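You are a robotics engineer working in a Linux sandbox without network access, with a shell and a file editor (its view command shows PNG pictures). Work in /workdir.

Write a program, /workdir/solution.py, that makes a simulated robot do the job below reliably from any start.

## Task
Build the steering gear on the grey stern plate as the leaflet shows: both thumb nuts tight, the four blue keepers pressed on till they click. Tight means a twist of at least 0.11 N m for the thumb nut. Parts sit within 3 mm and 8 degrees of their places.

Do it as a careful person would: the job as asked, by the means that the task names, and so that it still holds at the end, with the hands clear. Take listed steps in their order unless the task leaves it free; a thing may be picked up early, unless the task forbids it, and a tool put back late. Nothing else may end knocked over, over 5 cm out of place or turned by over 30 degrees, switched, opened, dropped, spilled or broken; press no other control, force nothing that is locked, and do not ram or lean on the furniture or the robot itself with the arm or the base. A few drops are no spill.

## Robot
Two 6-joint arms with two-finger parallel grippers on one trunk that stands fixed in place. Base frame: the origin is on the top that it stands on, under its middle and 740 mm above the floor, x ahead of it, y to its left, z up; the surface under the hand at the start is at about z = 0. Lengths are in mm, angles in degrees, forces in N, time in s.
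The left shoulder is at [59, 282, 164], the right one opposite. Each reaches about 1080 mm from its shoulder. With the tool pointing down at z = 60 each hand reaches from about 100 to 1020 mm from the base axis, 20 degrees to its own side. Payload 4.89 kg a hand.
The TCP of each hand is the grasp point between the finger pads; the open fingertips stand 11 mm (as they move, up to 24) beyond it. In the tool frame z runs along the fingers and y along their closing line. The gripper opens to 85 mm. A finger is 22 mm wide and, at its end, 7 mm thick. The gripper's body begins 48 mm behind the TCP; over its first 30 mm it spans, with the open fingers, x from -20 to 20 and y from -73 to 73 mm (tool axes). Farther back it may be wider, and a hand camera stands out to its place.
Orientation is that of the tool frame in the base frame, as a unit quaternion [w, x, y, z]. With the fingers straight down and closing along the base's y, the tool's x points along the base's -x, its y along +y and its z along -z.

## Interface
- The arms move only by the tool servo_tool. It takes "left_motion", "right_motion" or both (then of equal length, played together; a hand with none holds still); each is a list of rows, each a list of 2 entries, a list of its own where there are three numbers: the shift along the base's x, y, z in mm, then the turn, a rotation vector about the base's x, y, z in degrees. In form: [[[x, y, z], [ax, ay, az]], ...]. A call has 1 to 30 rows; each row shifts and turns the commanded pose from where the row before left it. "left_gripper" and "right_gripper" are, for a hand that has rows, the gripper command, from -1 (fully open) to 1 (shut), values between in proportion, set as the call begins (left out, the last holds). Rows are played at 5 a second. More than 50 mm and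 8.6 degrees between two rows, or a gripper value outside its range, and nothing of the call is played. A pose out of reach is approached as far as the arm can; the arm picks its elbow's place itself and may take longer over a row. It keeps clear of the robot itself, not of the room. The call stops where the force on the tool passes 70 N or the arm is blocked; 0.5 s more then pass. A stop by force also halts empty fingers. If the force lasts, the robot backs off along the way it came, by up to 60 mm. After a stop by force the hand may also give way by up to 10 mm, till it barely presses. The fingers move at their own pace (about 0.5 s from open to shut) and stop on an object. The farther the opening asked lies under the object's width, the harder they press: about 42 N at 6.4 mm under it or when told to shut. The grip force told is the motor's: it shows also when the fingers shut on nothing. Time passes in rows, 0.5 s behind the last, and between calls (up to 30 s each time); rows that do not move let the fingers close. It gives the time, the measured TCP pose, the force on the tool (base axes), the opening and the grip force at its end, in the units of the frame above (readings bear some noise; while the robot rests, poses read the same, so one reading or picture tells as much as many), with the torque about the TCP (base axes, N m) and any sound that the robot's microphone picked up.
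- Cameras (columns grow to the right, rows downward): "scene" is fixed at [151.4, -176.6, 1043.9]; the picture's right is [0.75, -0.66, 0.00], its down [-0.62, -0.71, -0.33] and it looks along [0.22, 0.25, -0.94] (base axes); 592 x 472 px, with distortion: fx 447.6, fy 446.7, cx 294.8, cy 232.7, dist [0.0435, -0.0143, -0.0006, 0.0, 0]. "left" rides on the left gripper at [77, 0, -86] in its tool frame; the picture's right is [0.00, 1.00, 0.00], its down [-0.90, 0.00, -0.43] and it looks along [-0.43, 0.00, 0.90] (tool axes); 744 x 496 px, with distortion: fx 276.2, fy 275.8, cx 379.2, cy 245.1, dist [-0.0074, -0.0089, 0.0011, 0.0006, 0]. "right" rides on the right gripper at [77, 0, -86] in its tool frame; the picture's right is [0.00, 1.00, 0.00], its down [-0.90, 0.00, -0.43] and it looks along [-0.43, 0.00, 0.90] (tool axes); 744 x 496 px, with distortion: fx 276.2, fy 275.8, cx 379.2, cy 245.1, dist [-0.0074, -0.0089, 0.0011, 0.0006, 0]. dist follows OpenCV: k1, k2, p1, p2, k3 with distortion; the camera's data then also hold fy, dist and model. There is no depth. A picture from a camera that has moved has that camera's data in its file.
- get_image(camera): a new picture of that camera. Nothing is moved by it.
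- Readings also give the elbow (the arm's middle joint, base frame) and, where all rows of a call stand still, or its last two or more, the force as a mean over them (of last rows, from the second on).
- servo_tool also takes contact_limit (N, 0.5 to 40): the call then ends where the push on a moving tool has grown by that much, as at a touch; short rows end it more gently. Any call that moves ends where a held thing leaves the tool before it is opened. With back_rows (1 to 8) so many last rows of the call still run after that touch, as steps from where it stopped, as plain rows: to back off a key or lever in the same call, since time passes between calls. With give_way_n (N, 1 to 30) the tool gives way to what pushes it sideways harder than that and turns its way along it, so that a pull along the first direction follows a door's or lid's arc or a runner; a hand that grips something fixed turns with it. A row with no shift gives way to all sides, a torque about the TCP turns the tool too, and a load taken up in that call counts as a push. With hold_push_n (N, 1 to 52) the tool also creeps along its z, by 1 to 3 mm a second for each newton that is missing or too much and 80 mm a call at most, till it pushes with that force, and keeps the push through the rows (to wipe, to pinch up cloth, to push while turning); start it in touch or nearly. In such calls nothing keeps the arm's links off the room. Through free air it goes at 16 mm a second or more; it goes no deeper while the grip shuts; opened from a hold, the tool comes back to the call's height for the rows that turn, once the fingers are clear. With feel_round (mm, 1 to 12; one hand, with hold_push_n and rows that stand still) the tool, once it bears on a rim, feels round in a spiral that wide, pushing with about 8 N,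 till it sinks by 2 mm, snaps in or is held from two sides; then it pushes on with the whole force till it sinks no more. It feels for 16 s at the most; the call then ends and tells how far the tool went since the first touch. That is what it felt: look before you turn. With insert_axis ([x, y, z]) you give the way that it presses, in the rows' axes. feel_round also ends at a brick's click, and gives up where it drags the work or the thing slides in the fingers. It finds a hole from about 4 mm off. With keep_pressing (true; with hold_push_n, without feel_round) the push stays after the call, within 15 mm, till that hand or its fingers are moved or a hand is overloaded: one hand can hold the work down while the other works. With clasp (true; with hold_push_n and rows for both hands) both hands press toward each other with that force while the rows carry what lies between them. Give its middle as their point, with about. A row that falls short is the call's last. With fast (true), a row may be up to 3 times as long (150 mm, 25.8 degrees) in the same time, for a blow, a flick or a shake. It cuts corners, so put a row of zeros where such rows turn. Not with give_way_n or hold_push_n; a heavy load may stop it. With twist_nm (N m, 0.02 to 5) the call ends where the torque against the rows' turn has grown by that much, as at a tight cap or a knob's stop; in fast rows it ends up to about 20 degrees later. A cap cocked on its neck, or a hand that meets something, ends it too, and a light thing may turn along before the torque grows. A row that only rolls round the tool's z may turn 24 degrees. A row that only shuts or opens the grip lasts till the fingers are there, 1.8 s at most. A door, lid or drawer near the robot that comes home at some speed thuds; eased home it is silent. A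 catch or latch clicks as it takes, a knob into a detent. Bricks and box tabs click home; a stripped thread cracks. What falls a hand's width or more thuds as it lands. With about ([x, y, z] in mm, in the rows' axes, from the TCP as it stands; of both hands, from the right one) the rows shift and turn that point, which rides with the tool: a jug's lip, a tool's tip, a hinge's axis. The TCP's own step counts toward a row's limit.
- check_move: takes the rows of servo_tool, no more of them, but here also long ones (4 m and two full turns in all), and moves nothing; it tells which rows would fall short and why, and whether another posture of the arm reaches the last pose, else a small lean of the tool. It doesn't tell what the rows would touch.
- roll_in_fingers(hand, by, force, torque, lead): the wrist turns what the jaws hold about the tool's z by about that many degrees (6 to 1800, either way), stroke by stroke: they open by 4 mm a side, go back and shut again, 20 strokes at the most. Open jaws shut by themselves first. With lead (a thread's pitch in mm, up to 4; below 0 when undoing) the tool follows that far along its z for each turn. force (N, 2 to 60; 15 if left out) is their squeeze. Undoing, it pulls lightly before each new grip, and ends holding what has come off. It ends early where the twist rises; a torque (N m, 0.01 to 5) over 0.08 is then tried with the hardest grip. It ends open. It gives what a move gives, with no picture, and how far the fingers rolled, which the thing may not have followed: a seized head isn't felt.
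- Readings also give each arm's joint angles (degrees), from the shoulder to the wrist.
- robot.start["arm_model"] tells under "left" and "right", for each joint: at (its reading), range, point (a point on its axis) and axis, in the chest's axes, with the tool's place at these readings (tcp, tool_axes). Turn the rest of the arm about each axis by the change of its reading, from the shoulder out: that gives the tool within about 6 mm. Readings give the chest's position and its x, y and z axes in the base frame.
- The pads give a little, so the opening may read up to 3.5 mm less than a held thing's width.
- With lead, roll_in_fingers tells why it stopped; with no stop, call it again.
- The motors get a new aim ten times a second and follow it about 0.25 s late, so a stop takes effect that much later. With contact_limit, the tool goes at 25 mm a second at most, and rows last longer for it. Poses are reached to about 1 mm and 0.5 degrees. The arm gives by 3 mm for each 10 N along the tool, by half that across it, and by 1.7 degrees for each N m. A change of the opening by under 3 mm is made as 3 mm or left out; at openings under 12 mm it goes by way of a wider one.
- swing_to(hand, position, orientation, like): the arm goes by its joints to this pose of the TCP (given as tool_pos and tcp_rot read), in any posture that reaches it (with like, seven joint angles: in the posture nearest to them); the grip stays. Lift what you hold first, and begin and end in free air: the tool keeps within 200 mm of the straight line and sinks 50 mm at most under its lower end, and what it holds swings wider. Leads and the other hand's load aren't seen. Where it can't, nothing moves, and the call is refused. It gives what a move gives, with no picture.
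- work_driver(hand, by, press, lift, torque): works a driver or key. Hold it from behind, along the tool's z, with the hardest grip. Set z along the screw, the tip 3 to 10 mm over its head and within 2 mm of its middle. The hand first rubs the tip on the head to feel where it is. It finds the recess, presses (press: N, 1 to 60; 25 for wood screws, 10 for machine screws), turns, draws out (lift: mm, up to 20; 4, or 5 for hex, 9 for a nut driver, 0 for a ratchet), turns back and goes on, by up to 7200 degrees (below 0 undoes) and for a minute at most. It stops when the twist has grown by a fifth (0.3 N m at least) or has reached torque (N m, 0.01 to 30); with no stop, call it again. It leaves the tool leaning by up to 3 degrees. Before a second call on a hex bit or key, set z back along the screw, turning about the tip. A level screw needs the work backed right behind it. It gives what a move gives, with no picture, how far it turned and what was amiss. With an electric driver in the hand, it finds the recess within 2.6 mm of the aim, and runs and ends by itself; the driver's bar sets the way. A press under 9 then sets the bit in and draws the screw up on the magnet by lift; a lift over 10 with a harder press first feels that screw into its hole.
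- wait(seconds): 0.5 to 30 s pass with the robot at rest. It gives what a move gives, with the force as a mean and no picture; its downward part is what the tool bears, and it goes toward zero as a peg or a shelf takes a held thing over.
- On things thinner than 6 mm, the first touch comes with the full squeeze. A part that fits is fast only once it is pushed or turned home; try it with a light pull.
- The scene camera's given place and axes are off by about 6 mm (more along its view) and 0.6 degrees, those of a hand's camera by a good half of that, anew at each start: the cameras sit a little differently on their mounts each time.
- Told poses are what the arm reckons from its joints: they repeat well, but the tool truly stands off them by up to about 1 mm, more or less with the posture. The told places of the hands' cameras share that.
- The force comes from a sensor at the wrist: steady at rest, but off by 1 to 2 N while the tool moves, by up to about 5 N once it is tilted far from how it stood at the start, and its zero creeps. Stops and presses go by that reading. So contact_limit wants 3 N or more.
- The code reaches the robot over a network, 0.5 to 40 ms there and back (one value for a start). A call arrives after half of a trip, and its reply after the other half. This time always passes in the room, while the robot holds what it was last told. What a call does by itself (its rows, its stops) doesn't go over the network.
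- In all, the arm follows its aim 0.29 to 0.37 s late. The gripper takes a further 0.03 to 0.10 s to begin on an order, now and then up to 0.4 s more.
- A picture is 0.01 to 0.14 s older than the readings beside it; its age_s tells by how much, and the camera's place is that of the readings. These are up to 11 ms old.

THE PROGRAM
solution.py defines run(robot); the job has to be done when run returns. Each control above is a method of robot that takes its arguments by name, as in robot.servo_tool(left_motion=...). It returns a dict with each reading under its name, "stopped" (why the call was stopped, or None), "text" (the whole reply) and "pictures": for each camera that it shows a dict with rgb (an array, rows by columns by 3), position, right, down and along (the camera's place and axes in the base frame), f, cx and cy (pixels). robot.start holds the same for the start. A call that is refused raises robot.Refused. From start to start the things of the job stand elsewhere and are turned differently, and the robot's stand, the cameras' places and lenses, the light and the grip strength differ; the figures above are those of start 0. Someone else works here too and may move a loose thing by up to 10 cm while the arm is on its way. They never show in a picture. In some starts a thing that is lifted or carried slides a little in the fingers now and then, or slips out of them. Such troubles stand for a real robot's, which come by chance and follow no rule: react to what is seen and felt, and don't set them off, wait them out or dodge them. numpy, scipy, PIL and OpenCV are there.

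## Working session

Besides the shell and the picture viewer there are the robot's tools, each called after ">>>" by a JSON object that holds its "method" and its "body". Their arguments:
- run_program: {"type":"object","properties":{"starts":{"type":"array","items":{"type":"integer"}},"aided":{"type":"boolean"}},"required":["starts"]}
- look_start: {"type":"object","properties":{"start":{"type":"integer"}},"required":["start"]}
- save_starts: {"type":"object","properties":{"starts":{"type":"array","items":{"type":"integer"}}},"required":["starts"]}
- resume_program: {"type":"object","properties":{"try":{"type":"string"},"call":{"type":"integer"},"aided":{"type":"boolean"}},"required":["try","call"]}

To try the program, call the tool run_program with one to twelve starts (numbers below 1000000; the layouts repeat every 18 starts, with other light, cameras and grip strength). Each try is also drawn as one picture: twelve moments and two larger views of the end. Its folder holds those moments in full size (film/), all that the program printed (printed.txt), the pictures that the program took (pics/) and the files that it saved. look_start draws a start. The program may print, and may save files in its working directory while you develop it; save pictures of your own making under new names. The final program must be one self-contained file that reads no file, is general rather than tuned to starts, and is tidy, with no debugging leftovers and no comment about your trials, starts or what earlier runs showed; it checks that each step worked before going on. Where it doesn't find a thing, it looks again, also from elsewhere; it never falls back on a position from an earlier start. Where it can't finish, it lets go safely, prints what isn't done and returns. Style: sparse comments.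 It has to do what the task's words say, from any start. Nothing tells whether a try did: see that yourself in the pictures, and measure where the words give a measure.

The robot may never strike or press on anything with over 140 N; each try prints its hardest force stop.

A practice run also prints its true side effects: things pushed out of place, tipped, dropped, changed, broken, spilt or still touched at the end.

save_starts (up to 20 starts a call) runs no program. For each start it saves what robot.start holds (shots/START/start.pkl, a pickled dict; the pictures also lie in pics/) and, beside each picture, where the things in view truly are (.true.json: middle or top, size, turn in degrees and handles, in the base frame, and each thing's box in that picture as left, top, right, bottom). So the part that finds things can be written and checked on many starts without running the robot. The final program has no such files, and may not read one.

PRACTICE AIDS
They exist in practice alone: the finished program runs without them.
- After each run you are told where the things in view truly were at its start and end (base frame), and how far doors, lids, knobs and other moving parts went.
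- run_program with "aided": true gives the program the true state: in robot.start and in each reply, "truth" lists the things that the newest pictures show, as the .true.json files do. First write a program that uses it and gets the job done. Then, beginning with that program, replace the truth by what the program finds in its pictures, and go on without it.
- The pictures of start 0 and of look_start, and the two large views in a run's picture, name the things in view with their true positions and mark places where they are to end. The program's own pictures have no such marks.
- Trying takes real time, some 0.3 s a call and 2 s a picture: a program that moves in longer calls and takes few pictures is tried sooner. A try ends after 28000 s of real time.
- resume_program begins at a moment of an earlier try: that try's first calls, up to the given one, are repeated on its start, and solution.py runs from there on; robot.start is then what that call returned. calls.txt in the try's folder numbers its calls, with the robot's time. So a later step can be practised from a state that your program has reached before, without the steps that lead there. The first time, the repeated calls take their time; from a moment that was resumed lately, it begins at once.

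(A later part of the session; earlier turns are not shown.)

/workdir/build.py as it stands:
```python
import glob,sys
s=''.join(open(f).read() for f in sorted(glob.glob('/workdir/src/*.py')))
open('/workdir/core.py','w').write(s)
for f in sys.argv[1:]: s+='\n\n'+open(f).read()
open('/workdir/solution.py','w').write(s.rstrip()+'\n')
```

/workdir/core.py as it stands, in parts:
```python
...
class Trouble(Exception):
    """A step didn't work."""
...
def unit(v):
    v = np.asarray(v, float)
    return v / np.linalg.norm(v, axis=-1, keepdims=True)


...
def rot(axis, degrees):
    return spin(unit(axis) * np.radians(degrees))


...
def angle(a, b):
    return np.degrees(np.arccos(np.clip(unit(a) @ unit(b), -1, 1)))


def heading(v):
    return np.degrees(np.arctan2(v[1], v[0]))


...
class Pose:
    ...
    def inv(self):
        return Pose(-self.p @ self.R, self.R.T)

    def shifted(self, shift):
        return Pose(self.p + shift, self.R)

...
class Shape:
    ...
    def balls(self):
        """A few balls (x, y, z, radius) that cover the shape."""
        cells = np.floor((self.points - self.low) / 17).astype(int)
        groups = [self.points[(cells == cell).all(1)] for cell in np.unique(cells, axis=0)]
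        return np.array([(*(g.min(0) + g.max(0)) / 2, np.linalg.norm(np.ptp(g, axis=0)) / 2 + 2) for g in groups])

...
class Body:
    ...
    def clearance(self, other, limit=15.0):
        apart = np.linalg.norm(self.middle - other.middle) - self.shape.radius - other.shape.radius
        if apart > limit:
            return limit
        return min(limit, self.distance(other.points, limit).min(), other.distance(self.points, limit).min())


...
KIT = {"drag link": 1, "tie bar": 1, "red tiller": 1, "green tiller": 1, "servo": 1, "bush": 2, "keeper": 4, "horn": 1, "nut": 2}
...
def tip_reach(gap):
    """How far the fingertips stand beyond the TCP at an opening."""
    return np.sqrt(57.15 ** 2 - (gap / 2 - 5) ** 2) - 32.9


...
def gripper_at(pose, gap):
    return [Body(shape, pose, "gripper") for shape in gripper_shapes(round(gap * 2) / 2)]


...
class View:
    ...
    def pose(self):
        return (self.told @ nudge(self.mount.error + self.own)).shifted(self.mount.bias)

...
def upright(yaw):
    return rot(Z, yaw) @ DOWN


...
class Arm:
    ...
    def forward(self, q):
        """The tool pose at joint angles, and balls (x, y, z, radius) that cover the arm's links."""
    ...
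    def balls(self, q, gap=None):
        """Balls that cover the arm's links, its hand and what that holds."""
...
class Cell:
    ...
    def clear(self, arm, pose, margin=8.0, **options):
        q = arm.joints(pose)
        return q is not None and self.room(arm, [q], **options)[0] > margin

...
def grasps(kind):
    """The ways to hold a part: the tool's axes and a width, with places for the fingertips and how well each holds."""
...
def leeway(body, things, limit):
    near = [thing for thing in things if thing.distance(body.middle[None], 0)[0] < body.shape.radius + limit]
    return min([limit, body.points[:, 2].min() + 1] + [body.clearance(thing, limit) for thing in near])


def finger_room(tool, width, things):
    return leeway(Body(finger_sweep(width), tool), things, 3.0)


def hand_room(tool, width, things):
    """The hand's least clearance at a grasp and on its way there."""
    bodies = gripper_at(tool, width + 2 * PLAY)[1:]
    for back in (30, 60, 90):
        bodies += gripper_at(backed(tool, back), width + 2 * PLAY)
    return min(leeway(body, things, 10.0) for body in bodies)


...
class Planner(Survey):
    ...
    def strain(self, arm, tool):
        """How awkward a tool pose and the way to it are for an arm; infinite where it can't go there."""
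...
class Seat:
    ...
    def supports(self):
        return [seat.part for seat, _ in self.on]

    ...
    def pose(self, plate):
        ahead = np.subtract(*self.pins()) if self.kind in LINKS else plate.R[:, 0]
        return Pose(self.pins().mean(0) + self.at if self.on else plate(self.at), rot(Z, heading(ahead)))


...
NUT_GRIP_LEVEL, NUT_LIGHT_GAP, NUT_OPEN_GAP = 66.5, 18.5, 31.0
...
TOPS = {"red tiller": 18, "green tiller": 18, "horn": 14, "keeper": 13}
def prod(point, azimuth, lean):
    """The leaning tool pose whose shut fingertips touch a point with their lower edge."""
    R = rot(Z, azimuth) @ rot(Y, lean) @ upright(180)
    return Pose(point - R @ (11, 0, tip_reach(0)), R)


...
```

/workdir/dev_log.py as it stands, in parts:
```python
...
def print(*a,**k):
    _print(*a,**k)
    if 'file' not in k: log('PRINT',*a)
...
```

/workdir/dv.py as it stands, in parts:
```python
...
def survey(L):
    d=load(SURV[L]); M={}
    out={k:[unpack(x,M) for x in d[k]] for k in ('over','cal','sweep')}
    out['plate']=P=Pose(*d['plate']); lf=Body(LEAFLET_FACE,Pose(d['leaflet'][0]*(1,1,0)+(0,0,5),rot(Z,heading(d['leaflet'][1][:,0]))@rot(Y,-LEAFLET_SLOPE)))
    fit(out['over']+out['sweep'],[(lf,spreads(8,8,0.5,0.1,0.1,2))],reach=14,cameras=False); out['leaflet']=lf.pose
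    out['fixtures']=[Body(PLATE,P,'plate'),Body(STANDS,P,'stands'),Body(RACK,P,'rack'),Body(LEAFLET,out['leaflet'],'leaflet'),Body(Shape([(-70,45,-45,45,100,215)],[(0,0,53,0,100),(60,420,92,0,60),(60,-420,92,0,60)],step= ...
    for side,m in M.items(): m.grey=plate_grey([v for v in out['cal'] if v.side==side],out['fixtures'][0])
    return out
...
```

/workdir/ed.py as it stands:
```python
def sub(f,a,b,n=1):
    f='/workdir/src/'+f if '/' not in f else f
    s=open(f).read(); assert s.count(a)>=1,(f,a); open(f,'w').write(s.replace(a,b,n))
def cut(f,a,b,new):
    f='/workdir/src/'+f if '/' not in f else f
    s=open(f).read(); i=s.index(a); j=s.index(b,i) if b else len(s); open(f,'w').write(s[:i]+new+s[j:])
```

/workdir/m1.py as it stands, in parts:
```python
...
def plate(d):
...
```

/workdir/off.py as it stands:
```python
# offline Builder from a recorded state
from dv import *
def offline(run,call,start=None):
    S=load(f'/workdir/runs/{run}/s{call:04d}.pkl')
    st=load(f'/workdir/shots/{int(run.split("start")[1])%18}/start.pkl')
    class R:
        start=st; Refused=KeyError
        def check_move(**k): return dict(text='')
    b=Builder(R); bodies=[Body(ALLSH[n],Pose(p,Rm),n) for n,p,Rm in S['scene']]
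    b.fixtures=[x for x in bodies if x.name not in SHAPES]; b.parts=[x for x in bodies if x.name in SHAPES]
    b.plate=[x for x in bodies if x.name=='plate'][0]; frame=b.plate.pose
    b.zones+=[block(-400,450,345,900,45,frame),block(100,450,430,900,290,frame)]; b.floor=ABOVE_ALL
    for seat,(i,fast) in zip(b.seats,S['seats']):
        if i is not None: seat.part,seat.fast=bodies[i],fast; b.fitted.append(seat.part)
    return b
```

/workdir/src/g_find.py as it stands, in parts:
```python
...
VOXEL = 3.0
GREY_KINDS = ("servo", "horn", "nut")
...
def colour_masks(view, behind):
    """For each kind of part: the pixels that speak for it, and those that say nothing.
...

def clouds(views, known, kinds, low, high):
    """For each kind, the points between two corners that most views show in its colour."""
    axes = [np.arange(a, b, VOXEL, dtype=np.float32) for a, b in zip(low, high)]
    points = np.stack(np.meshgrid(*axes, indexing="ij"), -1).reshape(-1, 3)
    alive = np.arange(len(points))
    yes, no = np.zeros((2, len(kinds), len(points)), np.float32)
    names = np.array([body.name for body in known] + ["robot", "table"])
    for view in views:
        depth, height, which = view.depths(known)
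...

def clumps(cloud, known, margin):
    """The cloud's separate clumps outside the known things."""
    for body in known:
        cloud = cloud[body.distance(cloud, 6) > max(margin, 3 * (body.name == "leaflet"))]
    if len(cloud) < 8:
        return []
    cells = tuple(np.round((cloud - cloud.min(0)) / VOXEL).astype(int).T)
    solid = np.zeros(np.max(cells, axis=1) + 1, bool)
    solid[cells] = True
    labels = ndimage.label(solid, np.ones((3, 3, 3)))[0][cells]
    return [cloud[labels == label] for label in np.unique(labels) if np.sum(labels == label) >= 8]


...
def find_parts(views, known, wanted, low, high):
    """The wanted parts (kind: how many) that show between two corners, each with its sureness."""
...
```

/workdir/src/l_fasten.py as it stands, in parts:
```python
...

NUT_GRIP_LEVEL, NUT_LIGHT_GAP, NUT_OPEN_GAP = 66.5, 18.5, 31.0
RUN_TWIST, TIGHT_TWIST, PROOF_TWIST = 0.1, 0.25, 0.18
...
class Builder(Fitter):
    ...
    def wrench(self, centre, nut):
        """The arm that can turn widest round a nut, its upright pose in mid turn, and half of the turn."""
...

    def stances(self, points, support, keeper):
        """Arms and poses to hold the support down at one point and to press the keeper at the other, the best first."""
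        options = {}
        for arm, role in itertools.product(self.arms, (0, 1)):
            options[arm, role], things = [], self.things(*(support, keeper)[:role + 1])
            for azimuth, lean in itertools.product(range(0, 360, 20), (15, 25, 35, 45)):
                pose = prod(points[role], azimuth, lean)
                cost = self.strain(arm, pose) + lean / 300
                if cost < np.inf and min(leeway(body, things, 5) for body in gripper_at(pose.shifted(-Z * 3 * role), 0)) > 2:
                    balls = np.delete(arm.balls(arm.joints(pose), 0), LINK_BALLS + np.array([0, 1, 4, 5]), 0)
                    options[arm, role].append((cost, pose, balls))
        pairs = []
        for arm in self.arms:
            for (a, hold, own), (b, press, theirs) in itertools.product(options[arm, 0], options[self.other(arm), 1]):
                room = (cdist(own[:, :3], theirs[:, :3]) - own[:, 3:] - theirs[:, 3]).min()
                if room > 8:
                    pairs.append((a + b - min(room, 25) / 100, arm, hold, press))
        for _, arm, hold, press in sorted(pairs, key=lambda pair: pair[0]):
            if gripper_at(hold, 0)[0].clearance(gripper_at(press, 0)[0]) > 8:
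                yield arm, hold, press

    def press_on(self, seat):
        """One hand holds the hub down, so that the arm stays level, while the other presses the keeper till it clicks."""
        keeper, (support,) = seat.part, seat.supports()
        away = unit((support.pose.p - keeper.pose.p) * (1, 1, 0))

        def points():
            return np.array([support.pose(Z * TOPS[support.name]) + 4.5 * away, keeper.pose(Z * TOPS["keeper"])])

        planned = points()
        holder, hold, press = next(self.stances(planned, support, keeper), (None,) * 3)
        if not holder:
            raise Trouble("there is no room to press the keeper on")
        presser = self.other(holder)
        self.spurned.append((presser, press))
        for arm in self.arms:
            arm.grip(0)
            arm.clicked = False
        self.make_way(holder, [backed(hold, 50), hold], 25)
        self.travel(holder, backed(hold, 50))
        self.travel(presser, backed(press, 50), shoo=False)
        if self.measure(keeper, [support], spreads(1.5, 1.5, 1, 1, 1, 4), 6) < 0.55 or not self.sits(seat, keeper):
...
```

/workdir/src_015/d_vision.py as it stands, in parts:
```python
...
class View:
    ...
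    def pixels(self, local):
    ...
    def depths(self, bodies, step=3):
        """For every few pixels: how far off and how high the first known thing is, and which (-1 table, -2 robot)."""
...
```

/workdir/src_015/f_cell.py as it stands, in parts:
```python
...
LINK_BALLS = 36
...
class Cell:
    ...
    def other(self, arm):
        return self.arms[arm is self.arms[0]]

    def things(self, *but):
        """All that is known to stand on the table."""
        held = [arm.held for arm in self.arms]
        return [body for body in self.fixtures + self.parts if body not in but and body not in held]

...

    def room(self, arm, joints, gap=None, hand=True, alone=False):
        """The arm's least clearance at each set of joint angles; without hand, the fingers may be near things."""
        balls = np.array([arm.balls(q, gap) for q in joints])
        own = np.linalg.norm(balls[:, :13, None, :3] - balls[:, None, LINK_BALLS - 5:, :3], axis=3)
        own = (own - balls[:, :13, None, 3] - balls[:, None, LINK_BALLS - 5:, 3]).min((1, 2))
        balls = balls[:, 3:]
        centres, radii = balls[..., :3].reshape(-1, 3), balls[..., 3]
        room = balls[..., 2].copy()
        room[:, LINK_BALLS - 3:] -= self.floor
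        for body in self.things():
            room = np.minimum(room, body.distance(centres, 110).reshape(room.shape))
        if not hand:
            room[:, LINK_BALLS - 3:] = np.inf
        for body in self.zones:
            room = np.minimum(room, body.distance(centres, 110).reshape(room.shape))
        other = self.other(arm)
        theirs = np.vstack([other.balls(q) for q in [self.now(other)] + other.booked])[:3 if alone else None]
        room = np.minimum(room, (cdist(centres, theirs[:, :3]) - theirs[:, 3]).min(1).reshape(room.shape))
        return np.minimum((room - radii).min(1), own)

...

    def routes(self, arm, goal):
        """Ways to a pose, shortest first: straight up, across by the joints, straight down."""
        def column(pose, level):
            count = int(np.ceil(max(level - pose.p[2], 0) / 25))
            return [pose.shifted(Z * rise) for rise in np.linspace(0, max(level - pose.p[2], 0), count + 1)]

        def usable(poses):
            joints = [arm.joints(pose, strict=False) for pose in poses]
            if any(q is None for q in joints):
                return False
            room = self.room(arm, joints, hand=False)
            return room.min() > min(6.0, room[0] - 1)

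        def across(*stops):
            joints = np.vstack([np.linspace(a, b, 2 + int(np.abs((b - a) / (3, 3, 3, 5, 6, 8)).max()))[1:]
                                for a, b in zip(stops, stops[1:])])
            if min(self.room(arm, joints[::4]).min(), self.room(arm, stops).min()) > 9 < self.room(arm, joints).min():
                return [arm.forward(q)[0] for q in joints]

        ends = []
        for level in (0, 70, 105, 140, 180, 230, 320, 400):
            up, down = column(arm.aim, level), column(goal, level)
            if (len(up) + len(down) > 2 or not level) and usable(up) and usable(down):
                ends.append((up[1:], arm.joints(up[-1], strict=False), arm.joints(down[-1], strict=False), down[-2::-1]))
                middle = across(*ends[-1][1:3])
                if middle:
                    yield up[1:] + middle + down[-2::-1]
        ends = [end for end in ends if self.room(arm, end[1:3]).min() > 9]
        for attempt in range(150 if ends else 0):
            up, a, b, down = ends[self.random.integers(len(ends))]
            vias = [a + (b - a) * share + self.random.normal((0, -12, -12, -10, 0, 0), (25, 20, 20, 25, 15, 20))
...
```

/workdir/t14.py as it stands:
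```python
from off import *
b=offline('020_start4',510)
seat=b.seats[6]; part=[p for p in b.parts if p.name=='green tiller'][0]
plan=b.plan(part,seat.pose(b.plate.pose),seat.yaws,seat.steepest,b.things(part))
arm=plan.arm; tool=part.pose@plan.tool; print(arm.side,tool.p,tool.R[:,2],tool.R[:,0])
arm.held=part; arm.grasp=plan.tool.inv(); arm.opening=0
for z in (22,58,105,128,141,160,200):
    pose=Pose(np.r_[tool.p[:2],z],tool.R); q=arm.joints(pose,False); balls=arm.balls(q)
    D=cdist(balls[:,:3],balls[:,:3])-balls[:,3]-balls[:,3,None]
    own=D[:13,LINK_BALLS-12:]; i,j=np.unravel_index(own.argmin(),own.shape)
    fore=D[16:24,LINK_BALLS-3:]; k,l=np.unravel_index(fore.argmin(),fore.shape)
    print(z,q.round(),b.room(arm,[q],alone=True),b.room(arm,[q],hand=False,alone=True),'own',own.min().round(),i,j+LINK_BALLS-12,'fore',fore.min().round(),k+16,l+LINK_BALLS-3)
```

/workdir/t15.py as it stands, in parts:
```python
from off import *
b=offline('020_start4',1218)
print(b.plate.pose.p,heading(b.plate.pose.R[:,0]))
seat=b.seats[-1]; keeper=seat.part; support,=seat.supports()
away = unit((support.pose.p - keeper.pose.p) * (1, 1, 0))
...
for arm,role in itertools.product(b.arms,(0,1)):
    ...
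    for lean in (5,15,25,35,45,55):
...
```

```bash
cd /workdir && python3 - <<'E'
from ed import *
sub('l_fasten.py',"self.things(*(support, keeper)[:role + 1])","self.things(self.seats[0].part, *(support, keeper)[:role + 1])")
sub('f_cell.py','''    def room(self, arm, joints, gap=None, hand=True, alone=False):
        """The arm's least clearance at each set of joint angles; without hand, the fingers may be near things."""''',
'''    def room(self, arm, joints, gap=None, hand=True, alone=False, low=False):
        """The arm's least clearance at each set of joint angles.

        Without hand, the fingers may be near things; if alone, the other arm is left out; if low, the floor is.
        """''')
sub('f_cell.py',"room[:, LINK_BALLS - 3:] -= self.floor","room[:, LINK_BALLS - 3:] -= 0 if low else self.floor")
cut('f_cell.py','    def routes(self','        def across(',
'''    def ascent(self, arm, pose, level):
        """Poses that rise from a pose to a level: straight up, or else drifting aside once they are well off the table."""
        rises = np.linspace(0, max(level - pose.p[2], 0), int(np.ceil(max(level - pose.p[2], 0) / 25)) + 1)
        for drift in [0 * X] + [rot(Z, yaw) @ X for yaw in range(0, 360, 45)]:
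            poses = [pose.shifted(Z * rise + 1.3 * drift * max(0, rise - 50)) for rise in rises]
            joints = [arm.joints(pose, strict=False) for pose in poses]
            if all(q is not None for q in joints):
                room = self.room(arm, joints, hand=False)
                aside = [q for q, rise in zip(joints, rises) if rise > 50 and drift.any()]
                if room.min() > min(6.0, room[0] - 1) and (not aside or self.room(arm, aside, low=True).min() > 9):
                    return poses
            if rises[-1] <= 50:
                break
        return None

    def routes(self, arm, goal):
        """Ways to a pose, shortest first: up, across by the joints, down."""
''')
sub('f_cell.py','''            up, down = column(arm.aim, level), column(goal, level)
            if (len(up) + len(down) > 2 or not level) and usable(up) and usable(down):''',
'''            up = self.ascent(arm, arm.aim, level)
            down = up and self.ascent(arm, goal, level)
            if down and (len(up) + len(down) > 2 or not level):''')
E
cat >> t14.py <<'E'
arm.aim=arm.at=tool.shifted(Z*36); part.pose=arm.at@arm.grasp
o=b.other(arm); o.aim=Pose((-10,50,421),o.aim.R); o.aim=o.forward(np.array([-100,-10,100,90,90,0]))[0]
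goal=(plan.goal@plan.tool).shifted(Z*46.5)
t=time.time(); r=next(b.routes(arm,goal),None); print(time.time()-t, r and np.array([p.p for p in r]).round())
E
cat >> t15.py <<'E'
t=time.time(); r=list(itertools.islice(b.stances(points,support,keeper),3)); print(time.time()-t,[(a.side,h.R[:,2].round(2),p.R[:,2].round(2)) for a,h,p in r])
for s in b.seats[1:3]:
    b.make_way=lambda *a:None; b.parts=[p for p in b.parts if p.name in ('servo','nut')]
    t=time.time(); a,tool,h=b.wrench(b.plate.pose((*s.at[:2],90)),s.part); print(a.side,heading(tool.R[:,0]),h,time.time()-t)
E
python3 build.py; export OMP_NUM_THREADS=1; python3 t14.py 2>&1 | tail -n +9 | tr '\n' ' '| cut -c1-1250; echo; python3 t15.py 2>&1 | tail -4 | cut -c1-450
```

```text
0.26210594177246094 None 

[-0.5   0.   -0.87]
1.0567131042480469 []
left 99.99999999999999 30 0.2114264965057373
left 135.0 120 0.21059274673461914
```

```bash
cd /workdir && cat > t16.py <<'E'
from off import *
b=offline('020_start4',263)
s=b.seats[1]; centre=b.plate.pose((*s.at[:2],NUT_GRIP_LEVEL + tip_reach(21))); things=b.things(s.part)
tools=[Pose(centre, upright(yaw)) for yaw in range(0, 360, 5)]
print([round(float(finger_room(t,22,things)),1) for t in tools][:37])
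print([round(float(hand_room(t,22,things))) for t in tools])
for arm in b.arms:
    print(''.join('.' if arm.joints(t) is None else 'O' if b.clear(arm,t,hand=False,alone=True) else 'r' for t in tools))
    print(''.join('O' if b.strain(arm,t)<np.inf else '-' for t in tools))
b=offline('020_start4',1218)
seat=b.seats[-1]; keeper=seat.part; support,=seat.supports()
away = unit((support.pose.p - keeper.pose.p) * (1, 1, 0))
points=np.array([support.pose(Z * TOPS[support.name]) + 4.5 * away, keeper.pose(Z * TOPS["keeper"])])
opt={}
for arm,role in itertools.product(b.arms,(0,1)):
    things=b.things(b.seats[0].part,*(support, keeper)[:role + 1]); opt[arm,role]=[]
    for az,lean in itertools.product(range(0,360,20),(15,25,35,45,55)):
        pose=prod(points[role],az,lean)
        if b.strain(arm,pose)<np.inf and min(leeway(body, things, 5) for body in gripper_at(pose.shifted(-Z * 3 * role), 0)) > 2:
            opt[arm,role].append((az,lean,pose,np.delete(arm.balls(arm.joints(pose), 0), LINK_BALLS + np.array([0, 1, 4, 5]), 0)))
for arm in b.arms:
    R=[]
    for (a1,l1,h,own),(a2,l2,p,theirs) in itertools.product(opt[arm,0],opt[b.other(arm),1]):
        D=(cdist(own[:, :3], theirs[:, :3]) - own[:, 3:] - theirs[:, 3]); R.append((D.min(),a1,l1,a2,l2,np.unravel_index(D.argmin(),D.shape),h,p))
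    R.sort(key=lambda r:-r[0]); print(arm.side,len(opt[arm,0]),len(R))
    for r in R[:8]: print(round(r[0],1),r[1:5],[int(i) for i in r[5]],round(gripper_at(r[6], 0)[0].clearance(gripper_at(r[7], 0)[0],20),1))
E
export OMP_NUM_THREADS=1; python3 t16.py 2>&1 | tail -40 | cut -c1-450
```

```text
[-3.4, -3.4, -3.4, -3.4, -2.2, -1.3, -0.7, 0.7, 2.4, 2.4, 2.4, 2.9, 3.0, 3.0, 3.0, 3.0, 3.0, 3.0, 3.0, 3.0, 3.0, 3.0, 3.0, 3.0, 3.0, 2.7, 2.4, 2.4, 2.0, 0.2, -1.2, -1.2, -2.7, -3.4, -3.4, -3.4, -3.4]
[10, 10, 10, 10, 10, 10, 10, 10, 10, 10, 10, 10, 10, 10, 10, 10, 10, 10, 10, 10, 10, 10, 10, 10, 10, 10, 10, 10, 10, 10, 10, 10, 10, 10, 10, 10, 10, 10, 10, 10, 10, 10, 10, 10, 10, 10, 10, 10, 10, 10, 10, 10, 10, 10, 10, 10, 10, 10, 10, 10, 10, 10, 10, 10, 10, 10, 10, 10, 10, 10, 10, 10]
OOOOOOOOOOOOOOOOOOOOOOO.....OOOOOOOOOOOOOOOOOOOOOOOOOOOOOOOOOOOOOOOOOOOO
OOOOOOOOOOOOOOOOOOOOOOO-----OOOOOOOOOOOOOOOOOOOOOOOOOOOOOOOOOOOOOOOOOOOO
OOOOOOOOOOOOOOOOOOOOOOOOOOOOOOOOOOOOOOOOOOOO.....OOOOOOOOOOOOOOOOOOOOOOO
OOOOOOOOOOOOOOOOOOOOOOOOOOOOOOOOOOOOOOOOOOOO-----OOOOOOOOOOOOOOOOOOOOOOO
left 65 4615
47.4 (140, 45, 320, 55) [36, 36] 9.4
46.1 (140, 45, 340, 55) [36, 38] 9.7
43.5 (220, 55, 20, 45) [31, 7] 7.1
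40.2 (140, 45, 320, 45) [36, 36] 6.7
40.2 (140, 45, 300, 55) [38, 36] 8.3
40.2 (220, 55, 0, 45) [38, 36] 8.3
39.8 (140, 45, 0, 55) [36, 38] 11.0
39.7 (220, 45, 0, 55) [38, 36] 11.0
right 64 4544
46.9 (220, 45, 40, 55) [38, 38] 9.6
46.8 (140, 55, 340, 45) [36, 38] 7.1
45.9 (220, 45, 20, 55) [38, 36] 9.7
40.3 (140, 55, 0, 45) [36, 38] 8.3
39.8 (220, 45, 60, 55) [36, 38] 8.1
39.8 (140, 45, 0, 55) [36, 38] 11.0
39.7 (220, 45, 40, 45) [38, 38] 6.5
39.7 (220, 45, 0, 55) [38, 36] 11.0
```

```bash
cd /workdir && python3 - <<'E'
from ed import *
sub('l_fasten.py',"= 66.5, 18.5, 31.0","= 67.2, 18.5, 31.0")
cut('l_fasten.py','    def stances(self','    def press_on(self',
'''    def stance(self, points, support, keeper):
        """The arm and pose to hold the support down at one point, and the other's pose to press the keeper at the next."""
        options = {}
        for arm, role in itertools.product(self.arms, (0, 1)):
            options[arm, role], things = [], self.things(self.seats[0].part, *(support, keeper)[:role + 1])
            for azimuth, lean in itertools.product(range(0, 360, 20), (15, 25, 35, 45, 55)):
                pose = prod(points[role], azimuth, lean)
                cost = self.strain(arm, pose) + lean / 300
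                if cost < np.inf and min(leeway(body, things, 5) for body in gripper_at(pose.shifted(-Z * 3 * role), 0)) > 2:
                    balls = np.delete(arm.balls(arm.joints(pose), 0), LINK_BALLS + np.array([0, 1, 4, 5]), 0)
                    options[arm, role].append((cost, pose, balls))
        pairs = []
        for arm in self.arms:
            for (a, hold, own), (b, press, theirs) in itertools.product(options[arm, 0], options[self.other(arm), 1]):
                room = (cdist(own[:, :3], theirs[:, :3]) - own[:, 3:] - theirs[:, 3]).min()
                apart = gripper_at(hold, 0)[0].clearance(gripper_at(press, 0)[0], 9) if room > 8 else 0
                if apart > 4:
                    pairs.append((a + b - min(room, 25) / 100 - min(apart, 9) / 40, (arm, hold, press)))
        if not pairs:
            raise Trouble("there is no room to press the keeper on")
        return min(pairs, key=lambda pair: pair[0])[1]

''')
sub('l_fasten.py','''        holder, hold, press = next(self.stances(planned, support, keeper), (None,) * 3)
        if not holder:
            raise Trouble("there is no room to press the keeper on")
''','''        holder, hold, press = self.stance(planned, support, keeper)
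''')
E
cat > t17.py <<'E'
from off import *
b=offline('020_start4',1218)
P0=b.plate.pose; poses={id(x):x.pose for x in b.parts+b.fixtures}
for at in ((320,-30),(370,70),(320,70),(370,-30),(320,20),(370,20)):
  T=Pose((*at,0))@P0.inv()
  for x in b.parts+b.fixtures:
    if x.name!='trunk': x.pose=T@poses[id(x)]
  for seat in b.seats[-4:]:
    keeper=seat.part; support,=seat.supports()
    away = unit((support.pose.p - keeper.pose.p) * (1, 1, 0))
    points=np.array([support.pose(Z * TOPS[support.name]) + 4.5 * away, keeper.pose(Z * TOPS["keeper"])])
    t=time.time(); a,h,p=b.stance(points,support,keeper)
    print(at,support.name,round(time.time()-t,1),a.side,[(round(heading(-x.R[:,2])),round(angle(x.R[:,2],-Z))) for x in (h,p)],round(gripper_at(h, 0)[0].clearance(gripper_at(p, 0)[0], 19),1))
E
cat >> t14.py <<'E'
for level in (70,105,140,180,230):
    up=b.ascent(arm,arm.aim,level); down=b.ascent(arm,goal,level)
    print(level,up and (up[-1].p.round(),b.room(arm,[arm.joints(up[-1],False)])),down and (down[-1].p.round(),b.room(arm,[arm.joints(down[-1],False)])))
E
python3 build.py; export OMP_NUM_THREADS=1; python3 t14.py 2>&1 | tail -n 5 | cut -c1-250; python3 t17.py 2>&1 | tail -24 | cut -c1-200
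```

```text
70 (array([ 275., -362.,   70.]), array([-36.])) (array([319., -64., 139.]), array([-3.09]))
105 (array([ 275., -362.,  105.]), array([-1.])) (array([319., -64., 139.]), array([-3.09]))
140 None (array([319., -64., 140.]), array([-1.85]))
180 None (array([319., -64., 180.]), array([38.15]))
230 None (array([319., -64., 230.]), array([41.9]))
(320, -30) red tiller 1.4 left [(60, 15), (-160, 55)] 12.1
(320, -30) green tiller 1.3 right [(-60, 15), (140, 55)] 13.1
(320, -30) green tiller 1.3 right [(-60, 15), (140, 35)] 19
(320, -30) horn 1.3 left [(180, 25), (0, 55)] 9.9
(370, 70) red tiller 1.3 left [(40, 15), (-140, 55)] 11.0
(370, 70) green tiller 1.4 left [(60, 15), (-160, 55)] 12.4
(370, 70) green tiller 1.2 left [(60, 15), (-140, 35)] 19
(370, 70) horn 1.3 right [(-140, 55), (80, 25)] 7.2
(320, 70) red tiller 1.2 left [(40, 25), (-140, 45)] 10.2
(320, 70) green tiller 1.3 left [(60, 15), (-160, 55)] 12.4
(320, 70) green tiller 1.2 left [(60, 15), (-140, 35)] 19
(320, 70) horn 1.3 right [(180, 25), (0, 55)] 9.9
(370, -30) red tiller 1.4 left [(60, 15), (-160, 55)] 12.1
(370, -30) green tiller 1.3 right [(-60, 15), (140, 55)] 13.1
(370, -30) green tiller 1.2 right [(-60, 15), (140, 35)] 19
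(370, -30) horn 1.3 left [(180, 25), (0, 55)] 9.9
(320, 20) red tiller 1.3 left [(40, 15), (-140, 55)] 11.0
(320, 20) green tiller 1.3 right [(-60, 15), (160, 55)] 12.0
(320, 20) green tiller 1.2 right [(-60, 15), (140, 35)] 19
(320, 20) horn 1.3 right [(-140, 55), (80, 25)] 7.2
(370, 20) red tiller 1.4 left [(40, 15), (-140, 55)] 11.0
(370, 20) green tiller 1.4 right [(-60, 15), (160, 55)] 12.0
(370, 20) green tiller 1.2 right [(-60, 15), (140, 35)] 19
(370, 20) horn 1.3 right [(-140, 55), (80, 25)] 7.2
```

```bash
cd /workdir && python3 - <<'E'
from ed import *
sub('l_fasten.py',"+ lean / 300","+ (lean / 100) ** 2")
cut('f_cell.py','    def ascent(self','    def routes(self',
'''    def ascent(self, arm, pose, level):
        """Poses that rise from a pose to a level: straight up, or else drifting aside from some height on."""
        height = max(level - pose.p[2], 0)
        rises = np.linspace(0, height, int(np.ceil(height / 25)) + 1)
        drifts = [(begin, rot(Z, yaw) @ X) for begin in (50, 20) if begin < height for yaw in range(0, 360, 45)]
        for begin, drift in [(height, X)] + drifts:
            poses = [pose.shifted(Z * rise + 1.3 * drift * max(0, rise - begin)) for rise in rises]
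            joints = [arm.joints(pose, strict=False) for pose in poses]
            if all(q is not None for q in joints):
                room = self.room(arm, joints, hand=False)
                aside = [q for q, rise in zip(joints, rises) if rise > begin]
                if room.min() > min(6.0, room[0] - 1) and (not aside or self.room(arm, aside, low=True).min() > 9):
                    return poses
        return None

''')
E
python3 build.py; export OMP_NUM_THREADS=1; python3 t14.py 2>&1 | tail -n 5 | cut -c1-250; python3 t17.py 2>&1 | tail -24 | cut -c1-200; cat src/d_vision.py
```

```text
70 (array([ 275., -362.,   70.]), array([-36.])) (array([319., -64., 139.]), array([-3.09]))
105 (array([ 275., -362.,  105.]), array([-1.])) (array([319., -64., 139.]), array([-3.09]))
140 (array([ 353., -362.,  140.]), array([34.])) (array([319., -64., 140.]), array([-1.85]))
180 (array([ 405., -362.,  180.]), array([41.9])) (array([319., -64., 180.]), array([38.15]))
230 (array([ 470., -362.,  230.]), array([41.9])) (array([319., -64., 230.]), array([41.9]))
(320, -30) red tiller 1.3 left [(40, 35), (-140, 35)] 9.2
(320, -30) green tiller 1.2 right [(-60, 35), (140, 35)] 9.8
(320, -30) green tiller 1.2 right [(-60, 15), (140, 35)] 19
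(320, -30) horn 1.2 left [(180, 25), (0, 45)] 6.2
(370, 70) red tiller 1.2 left [(40, 35), (-140, 35)] 9.2
(370, 70) green tiller 1.3 right [(-60, 35), (140, 35)] 9.8
(370, 70) green tiller 1.2 left [(60, 15), (-140, 35)] 19
(370, 70) horn 1.3 right [(180, 25), (0, 45)] 6.2
(320, 70) red tiller 1.2 left [(40, 35), (-140, 35)] 9.2
(320, 70) green tiller 1.3 right [(-60, 35), (140, 35)] 9.8
(320, 70) green tiller 1.2 left [(60, 15), (-140, 35)] 19
(320, 70) horn 1.2 right [(180, 25), (0, 45)] 6.2
(370, -30) red tiller 1.3 left [(60, 35), (-140, 35)] 10.1
(370, -30) green tiller 1.3 right [(-60, 35), (140, 35)] 9.8
(370, -30) green tiller 1.2 right [(-60, 15), (140, 35)] 19
(370, -30) horn 1.2 right [(180, 25), (0, 45)] 6.2
(320, 20) red tiller 1.2 left [(40, 35), (-140, 35)] 9.2
(320, 20) green tiller 1.2 right [(-60, 35), (140, 35)] 9.8
(320, 20) green tiller 1.1 right [(-60, 15), (140, 35)] 19
(320, 20) horn 1.2 right [(180, 25), (0, 45)] 6.2
(370, 20) red tiller 1.3 left [(40, 35), (-140, 35)] 9.2
(370, 20) green tiller 1.3 right [(-60, 35), (140, 35)] 9.8
(370, 20) green tiller 1.2 right [(-60, 15), (140, 35)] 19
(370, 20) horn 1.2 left [(180, 25), (0, 45)] 6.2

# ---------------------------------------------------------------- pictures and edge fitting

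def nudge(step):
    return Pose(step[:3], spin(step[3:]))


def spreads(*values):
    """Information matrix for spreads of three shifts (mm) and three turns (degrees)."""
    values = np.array(values, float)
    values[3:] = np.radians(values[3:])
    return np.diag(values ** -2)


def spreads_in(frame, *values):
    axes = np.kron(np.eye(2), frame)
    return axes @ spreads(*values) @ axes.T


ARM_SCATTER = spreads(0.4, 0.4, 0.4, 0.1, 0.1, 0.1)
MOUNT_SCATTER = spreads(3, 3, 5, 0.4, 0.4, 0.4)


def in_sight(eye, points, bodies, balls):
    """Which points neither the bodies nor the balls hide from the eye."""
    lengths = np.linalg.norm(points - eye, axis=1, keepdims=True)
    rays = (points - eye) / lengths

    def through(centres, radii):
        along = np.clip(rays @ (centres - eye).T, 0, lengths)
        return ((centres - eye) ** 2).sum(1) - 2 * along * (rays @ (centres - eye).T) + along ** 2 < radii ** 2

    seen = ~through(balls[:, :3], balls[:, 3]).any(1)
    bodies = list(bodies)
    if bodies:
        near = through(np.array([b.middle for b in bodies]), np.array([b.shape.radius + 1 for b in bodies]))
        for body, test in zip(bodies, near.T):
            test = test & seen
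            if test.any():
                grow, slack = (0.6, 0.3) if body.name == "gripper" else (-0.1, 0.6)
                seen[test] = ~body.shape.hides(body.pose.local(eye), body.pose.local(points[test]), grow, slack)
    return seen


class Mount:
    """How a hand's camera truly sits, how it shows the plate's grey, and how far its arm's reckoning is off."""

    def __init__(self):
        self.error = np.zeros(6)
        self.bias = np.zeros(3)
        self.grey = np.full(3, 170.0, np.float32)


class View:
    """A picture with its camera; blockers and balls are the robot's own parts that may show in it."""

    def __init__(self, picture, mount, blockers=(), balls=()):
        u, _, vt = np.linalg.svd(np.array([picture["right"], picture["down"], picture["along"]], float).T)
        self.told = Pose(picture["position"], u @ vt)
        self.mount, self.own = mount, np.zeros(6)
        self.blockers, self.balls = list(blockers), np.reshape(balls, (-1, 4))
        self.focus = np.array([picture["f"], picture.get("fy", picture["f"])], float)
        self.centre = np.array([picture["cx"], picture["cy"]], float)
        self.dist = np.array(picture.get("dist", np.zeros(5)), float)
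        self.rgb = np.asarray(picture["rgb"], np.uint8)
        self.size = np.array(self.rgb.shape[1::-1])
        smooth = self.smooth()
        self.noise = max(0.8, float(np.median(np.linalg.norm(smooth[::3, 1:] - smooth[::3, :-1], axis=2))))

    @functools.lru_cache(maxsize=30)
    def smooth(self):
        return cv2.GaussianBlur(self.rgb.astype(np.float32), (0, 0), 0.6)

    @property
    def pose(self):
        return (self.told @ nudge(self.mount.error + self.own)).shifted(self.mount.bias)

    def pixels(self, local):
        depth = np.maximum(local[..., 2], 1.0)
        x, y = local[..., 0] / depth, local[..., 1] / depth
        k1, k2, p1, p2, k3 = self.dist
        r = np.minimum(x * x + y * y, 3.0)
        grow = 1 + r * (k1 + r * (k2 + r * k3))
        bent = np.stack([x * grow + 2 * p1 * x * y + p2 * (r + 2 * x * x),
                         y * grow + p1 * (r + 2 * y * y) + 2 * p2 * x * y], -1)
        return bent * self.focus + self.centre

    def project(self, points):
        return self.pixels(self.pose.local(points))

    def rays(self, pixels):
        matrix = np.array([[self.focus[0], 0, self.centre[0]], [0, self.focus[1], self.centre[1]], [0, 0, 1]])
        flat = cv2.undistortPoints(np.asarray(pixels, float).reshape(-1, 1, 2), matrix, self.dist)[:, 0]
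        return unit(np.c_[flat, np.ones(len(flat))] @ self.pose.R.T)

    def on_level(self, pixels, z):
        rays, eye = self.rays(pixels), self.pose.p
        return eye + rays * ((z - eye[2]) / np.minimum(rays[:, 2:], -1e-3))

    def scale(self, point):
        """Pixels to the millimetre at a point."""
        return self.focus[0] / max(self.pose.local(point)[2], 1.0)

    def shows(self, points, others=(), border=4):
        """Which points lie in the picture, unhidden by the robot and by the other bodies."""
        points = np.reshape(points, (-1, 3))
        pose = self.pose
        local = pose.local(points)
        uv = self.pixels(local)
        seen = (local[:, 2] > 20) & (uv > border).all(1) & (uv < self.size - 1 - border).all(1)
        seen[seen] = in_sight(pose.p, points[seen], itertools.chain(self.blockers, others), self.balls)
        return seen

    def depths(self, bodies, step=3):
        """For every few pixels: how far off and how high the first known thing is, and which (-1 table, -2 robot)."""
        grid = np.stack(np.meshgrid(*[np.arange(step // 2, n + step // 2, step) for n in self.size]), -1)
        rays, eye = self.rays(grid), self.pose.p
        depth, which = eye[2] / np.maximum(-rays[:, 2], 1e-3), np.full(len(rays), -1)
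        for i, body in list(enumerate(bodies)) + [(-2, body) for body in self.blockers]:
            to = body.middle - eye
            along = np.maximum(rays @ to, 0)
            test = np.flatnonzero(to @ to - along ** 2 < (body.shape.radius + 3) ** 2)
            near, far = body.shape.spans(body.pose.local(eye), rays[test] @ body.pose.R, 1.5)
            hit = np.where((near < far) & (far > 0), near, np.inf).min(1)
            first = hit < depth[test]
            depth[test[first]], which[test[first]] = hit[first], i
        for *centre, radius in self.balls:
            to = centre - eye
            hit = (rays @ to > 0) & (to @ to - (rays @ to) ** 2 < (radius + 8) ** 2)
            depth[hit], which[hit] = 0, -2
        return [values.reshape(grid.shape[:2]) for values in (depth, eye[2] + depth * rays[:, 2], which)]

    def outline(self, body, others=()):
        """A body's visible edge points, their pixels and their normals in the picture."""
        eye = body.pose.local(self.pose.p)
        points, tangents, seen = body.shape.edges(eye)
        seen[seen] = ~body.shape.hides(eye, points[seen])
        points, tangents = body.pose(points[seen]), tangents[seen] @ body.pose.R.T
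        seen = self.shows(points, others) & (np.abs((unit(points - self.pose.p) * tangents).sum(1)) < 0.97)
        points, tangents = points[seen], tangents[seen]
        uv = self.project(points)
        along = self.project(points + 0.05 * tangents) - uv
        return points, uv, unit(along[:, ::-1] * (1, -1))

    def edges_near(self, image, uv, normals, reach):
        """Offsets and strengths (0 to 1) of the edges that cross each point's normal."""
        steps = np.arange(-reach - 1, reach + 1.01, 0.5)
        profile = 0
        for side in (-1, 0, 1):
            at = (uv + side * normals[:, ::-1] * (1, -1))[:, None] + steps[:, None] * normals[:, None]
            at = at.astype(np.float32)
            profile = profile + cv2.remap(image, at[..., 0], at[..., 1], cv2.INTER_CUBIC,
                                          borderMode=cv2.BORDER_REPLICATE) / 3
        slope = np.linalg.norm(profile[:, 2:] - profile[:, :-2], axis=2)
        before, peak, after = slope[:, :-2], slope[:, 1:-1], slope[:, 2:]
        offsets = steps[2:-2] + 0.25 * (before - after) / np.minimum(before - 2 * peak + after, -1e-6)
        strength = np.maximum(peak / self.noise - 1.5, 0)
        is_peak = (peak >= before) & (peak > after)
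        return np.where(is_peak, offsets, 0), np.where(is_peak, strength / (strength + 4), 0)


def fit(views, loose, fixed=(), others=(), reach=6.0, mounts=False, cameras=True):
    """Moves bodies, and the cameras a little, till the bodies' edges lie on edges in the pictures.

    loose pairs each body that may move with the information matrix of its present pose. Fixed bodies
    steady the cameras; others only hide things. With mounts, the cameras' mounts are found too.
    """
    bodies = [body for body, _ in loose] + list(fixed)
    starts = [(body.middle, body.pose.R) for body, _ in loose]
    shared = list({id(view.mount): view.mount for view in views}.values()) if mounts else []
    first_view = len(loose) + len(shared)
    prior = linalg.block_diag(*[info for _, info in loose], *[MOUNT_SCATTER] * len(shared),
                              *[ARM_SCATTER * (1 if cameras else 1e4)] * len(views))
    images = [view.smooth() for view in views]
    for span in np.geomspace(reach, 2.0, max(2, round(1.5 + 1.6 * np.log(reach / 2)))):
        slopes, offsets, strengths = [], [], []
        for (i, view), (j, body) in itertools.product(enumerate(views), enumerate(bodies)):
            points, uv, normals = view.outline(body, [b for b in itertools.chain(bodies, others) if b is not body])
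            if len(points) < 3:
                continue
            pose = view.pose
            local = pose.local(points)
            pull = np.c_[normals, -(normals * local[:, :2]).sum(1) / local[:, 2]] * view.focus[0] / local[:, 2:]
            slope = np.zeros((len(points), len(prior) // 6, 6))
            slope[:, first_view + i] = -np.c_[pull, np.cross(local, pull)]
            if mounts:
                slope[:, len(loose) + shared.index(view.mount)] = slope[:, first_view + i]
            if j < len(loose):
                pull = pull @ pose.R.T
                slope[:, j] = np.c_[pull, np.cross(points - body.middle, pull)]
            found = view.edges_near(images[i], uv, normals, span)
            slopes.append(slope.reshape(len(points), -1))
            offsets.append(found[0])
            strengths.append(found[1])
        if not slopes:
            return
        slope, offsets, strengths = np.vstack(slopes), np.vstack(offsets), np.vstack(strengths) ** 2
        moved = np.concatenate([np.r_[body.middle - p, rotvec(body.pose.R @ R.T)]
                                for (body, _), (p, R) in zip(loose, starts)]
                               + [mount.error for mount in shared] + [view.own * cameras for view in views])
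        step = np.zeros(len(prior))
        for width in np.geomspace(span / 2, max(span / 4.5, 0.55), 5):
            near = strengths * np.exp(-0.5 * ((offsets - (slope @ step)[:, None]) / width) ** 2)
            total = near.sum(1) + 1e-9
            weight = total / (total + 0.15) / (0.6 + 0.5 * width ** 2)
            aim = (near * offsets).sum(1) / total
            step = np.linalg.solve(slope.T @ (slope * weight[:, None]) + prior, slope.T @ (weight * aim) - prior @ moved)
        step = step.reshape(-1, 6)
        for (body, _), move in zip(loose, step):
            body.pose = body.pose.turned(spin(move[3:]), body.middle).shifted(move[:3])
        for mount, move in zip(shared, step[len(loose):]):
            mount.error += move
        for view, move in zip(views, step[first_view:]):
            view.own += move * cameras


def agreement(views, body, others=(), slack=0.8):
    """How well a body's edges show in the pictures (0 to 1), and how many edge points were in view."""
    scores = [np.zeros(0)]
    for view in views:
        _, uv, normals = view.outline(body, [b for b in others if b is not body])
        if len(uv):
            offsets, strengths = view.edges_near(view.smooth(), uv, normals, 2.5)
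            scores.append((np.minimum(1, 2 * strengths) * np.exp(-0.5 * (offsets / slack) ** 2)).max(1))
    scores = np.concatenate(scores)
    return (scores.mean() if len(scores) else 0.0), len(scores)
```

```bash
cd /workdir && free -m && cat > t18.py <<'E'
from dv import *
import resource
def mem(): return resource.getrusage(resource.RUSAGE_SELF).ru_maxrss//1024
print('import',mem())
S=survey(0); print('loaded',mem())
m=S['plate'].p; t=time.time()
r=find_parts(S['sweep']+S['cal'],S['fixtures'],KIT,np.r_[np.maximum(m-(400,520,0),(10,-600,0))[:2],1.5],np.r_[(m+(330,380,0))[:2],92])
print('found',mem(),time.time()-t,[(b.name[:3],round(float(s),2)) for b,s in r])
for k in KIT: grasps(k)
print('grasps',mem())
E
export OMP_NUM_THREADS=1; python3 t18.py 2>&1 | tail -4 | cut -c1-400
python3 - <<'E'
from ed import *
cut('g_find.py','def clouds(views','def clumps(',
'''def ballot(view, known, kinds):
    """How far off the known things are in a view, and for each kind its pixels' votes: 0 for, 1 unsure, 2 against."""
    depth, height, which = view.depths(known)
    behind = np.array([body.name for body in known] + ["robot", "table"])[which]
    for name, level in (("plate", 13.5), ("stands", 5.3)):
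        behind[(behind == name) & (np.abs(height - level) > 1)] = "post"
    masks, votes = colour_masks(view, behind), []
    for kind in kinds:
        mask, mute = masks[kind]
        mask = mask & ~mute if kind not in GREY_KINDS else cv2.erode(mask.astype(np.uint8), np.ones((3, 3)))
        hit = cv2.dilate(mask.astype(np.uint8), np.ones((5, 5) if kind in GREY_KINDS else (3, 3))) > 0
        votes.append(np.select([hit, mute], [0, 1], 2).astype(np.uint8))
    return depth, np.array(votes)


def clouds(views, known, kinds, low, high):
    """For each kind, the points between two corners that most views show in its colour."""
    xs, ys, zs = [np.arange(a, b, VOXEL) for a, b in zip(low, high)]
    ballots = [ballot(view, known, kinds) for view in views]
    found = {kind: [] for kind in kinds}
    for slab in np.array_split(xs, 1 + len(xs) // 12):
        points = np.stack(np.meshgrid(slab, ys, zs, indexing="ij"), -1).reshape(-1, 3)
        alive = np.arange(len(points))
        yes, no = np.zeros((2, len(kinds), len(points)), np.float32)
        for view, (depth, votes) in zip(views, ballots):
            local = view.pose.local(points[alive]).astype(np.float32)
            uv = np.round(view.pixels(local)).astype(int)
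            inside = np.flatnonzero((local[:, 2] > 40) & (uv >= 0).all(1) & (uv < view.size).all(1))
            distance = np.linalg.norm(local[inside], axis=1)
            visible = distance < depth[uv[inside, 1] // 3, uv[inside, 0] // 3] + 1
            at, (u, v) = alive[inside[visible]], uv[inside[visible]].T
            weight, vote = np.minimum(1.0, 330 / distance[visible]) ** 2, votes[:, v, u]
            yes[:, at] += weight * (vote == 0)
            no[:, at] += weight * np.float32([0, 0.3, 1])[vote]
            alive = alive[(no[:, alive] < 2.5 + yes[:, alive]).any(0)]
        for kind, solid in zip(kinds, (yes > min(1.6, 0.45 * len(views))) & (no < 0.4 * yes)):
            found[kind].append(points[solid])
    return {kind: np.vstack(points) for kind, points in found.items()}


''')
sub('d_vision.py','maxsize=30','maxsize=10')
E
python3 build.py; python3 t18.py 2>&1 | tail -4 | cut -c1-400
```

```text
               total        used        free      shared  buff/cache   available
Mem:            3984         345        3531          13         332        3639
Swap:              0           0           0
import 80
loaded 222
found 829 29.937015295028687 [('dra', 0.86), ('tie', 0.91), ('red', 0.78), ('gre', 0.81), ('ser', 0.84), ('bus', 0.85), ('bus', 0.85), ('kee', 0.86), ('kee', 0.87), ('kee', 0.89), ('kee', 0.82), ('hor', 0.88), ('nut', 0.82), ('nut', 0.81)]
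grasps 829
import 80
loaded 187
found 293 25.946677923202515 [('dra', 0.86), ('tie', 0.91), ('red', 0.78), ('gre', 0.81), ('ser', 0.84), ('bus', 0.85), ('bus', 0.85), ('kee', 0.86), ('kee', 0.87), ('kee', 0.89), ('kee', 0.82), ('hor', 0.88), ('nut', 0.82), ('nut', 0.81)]
grasps 293
```

```bash
cd /workdir && python3 build.py dev_log.py
du -sh runs; df -h . | tail -1
```

```text
2.8G	runs
/dev/vda        252G  4.3G   77G   6% /
```

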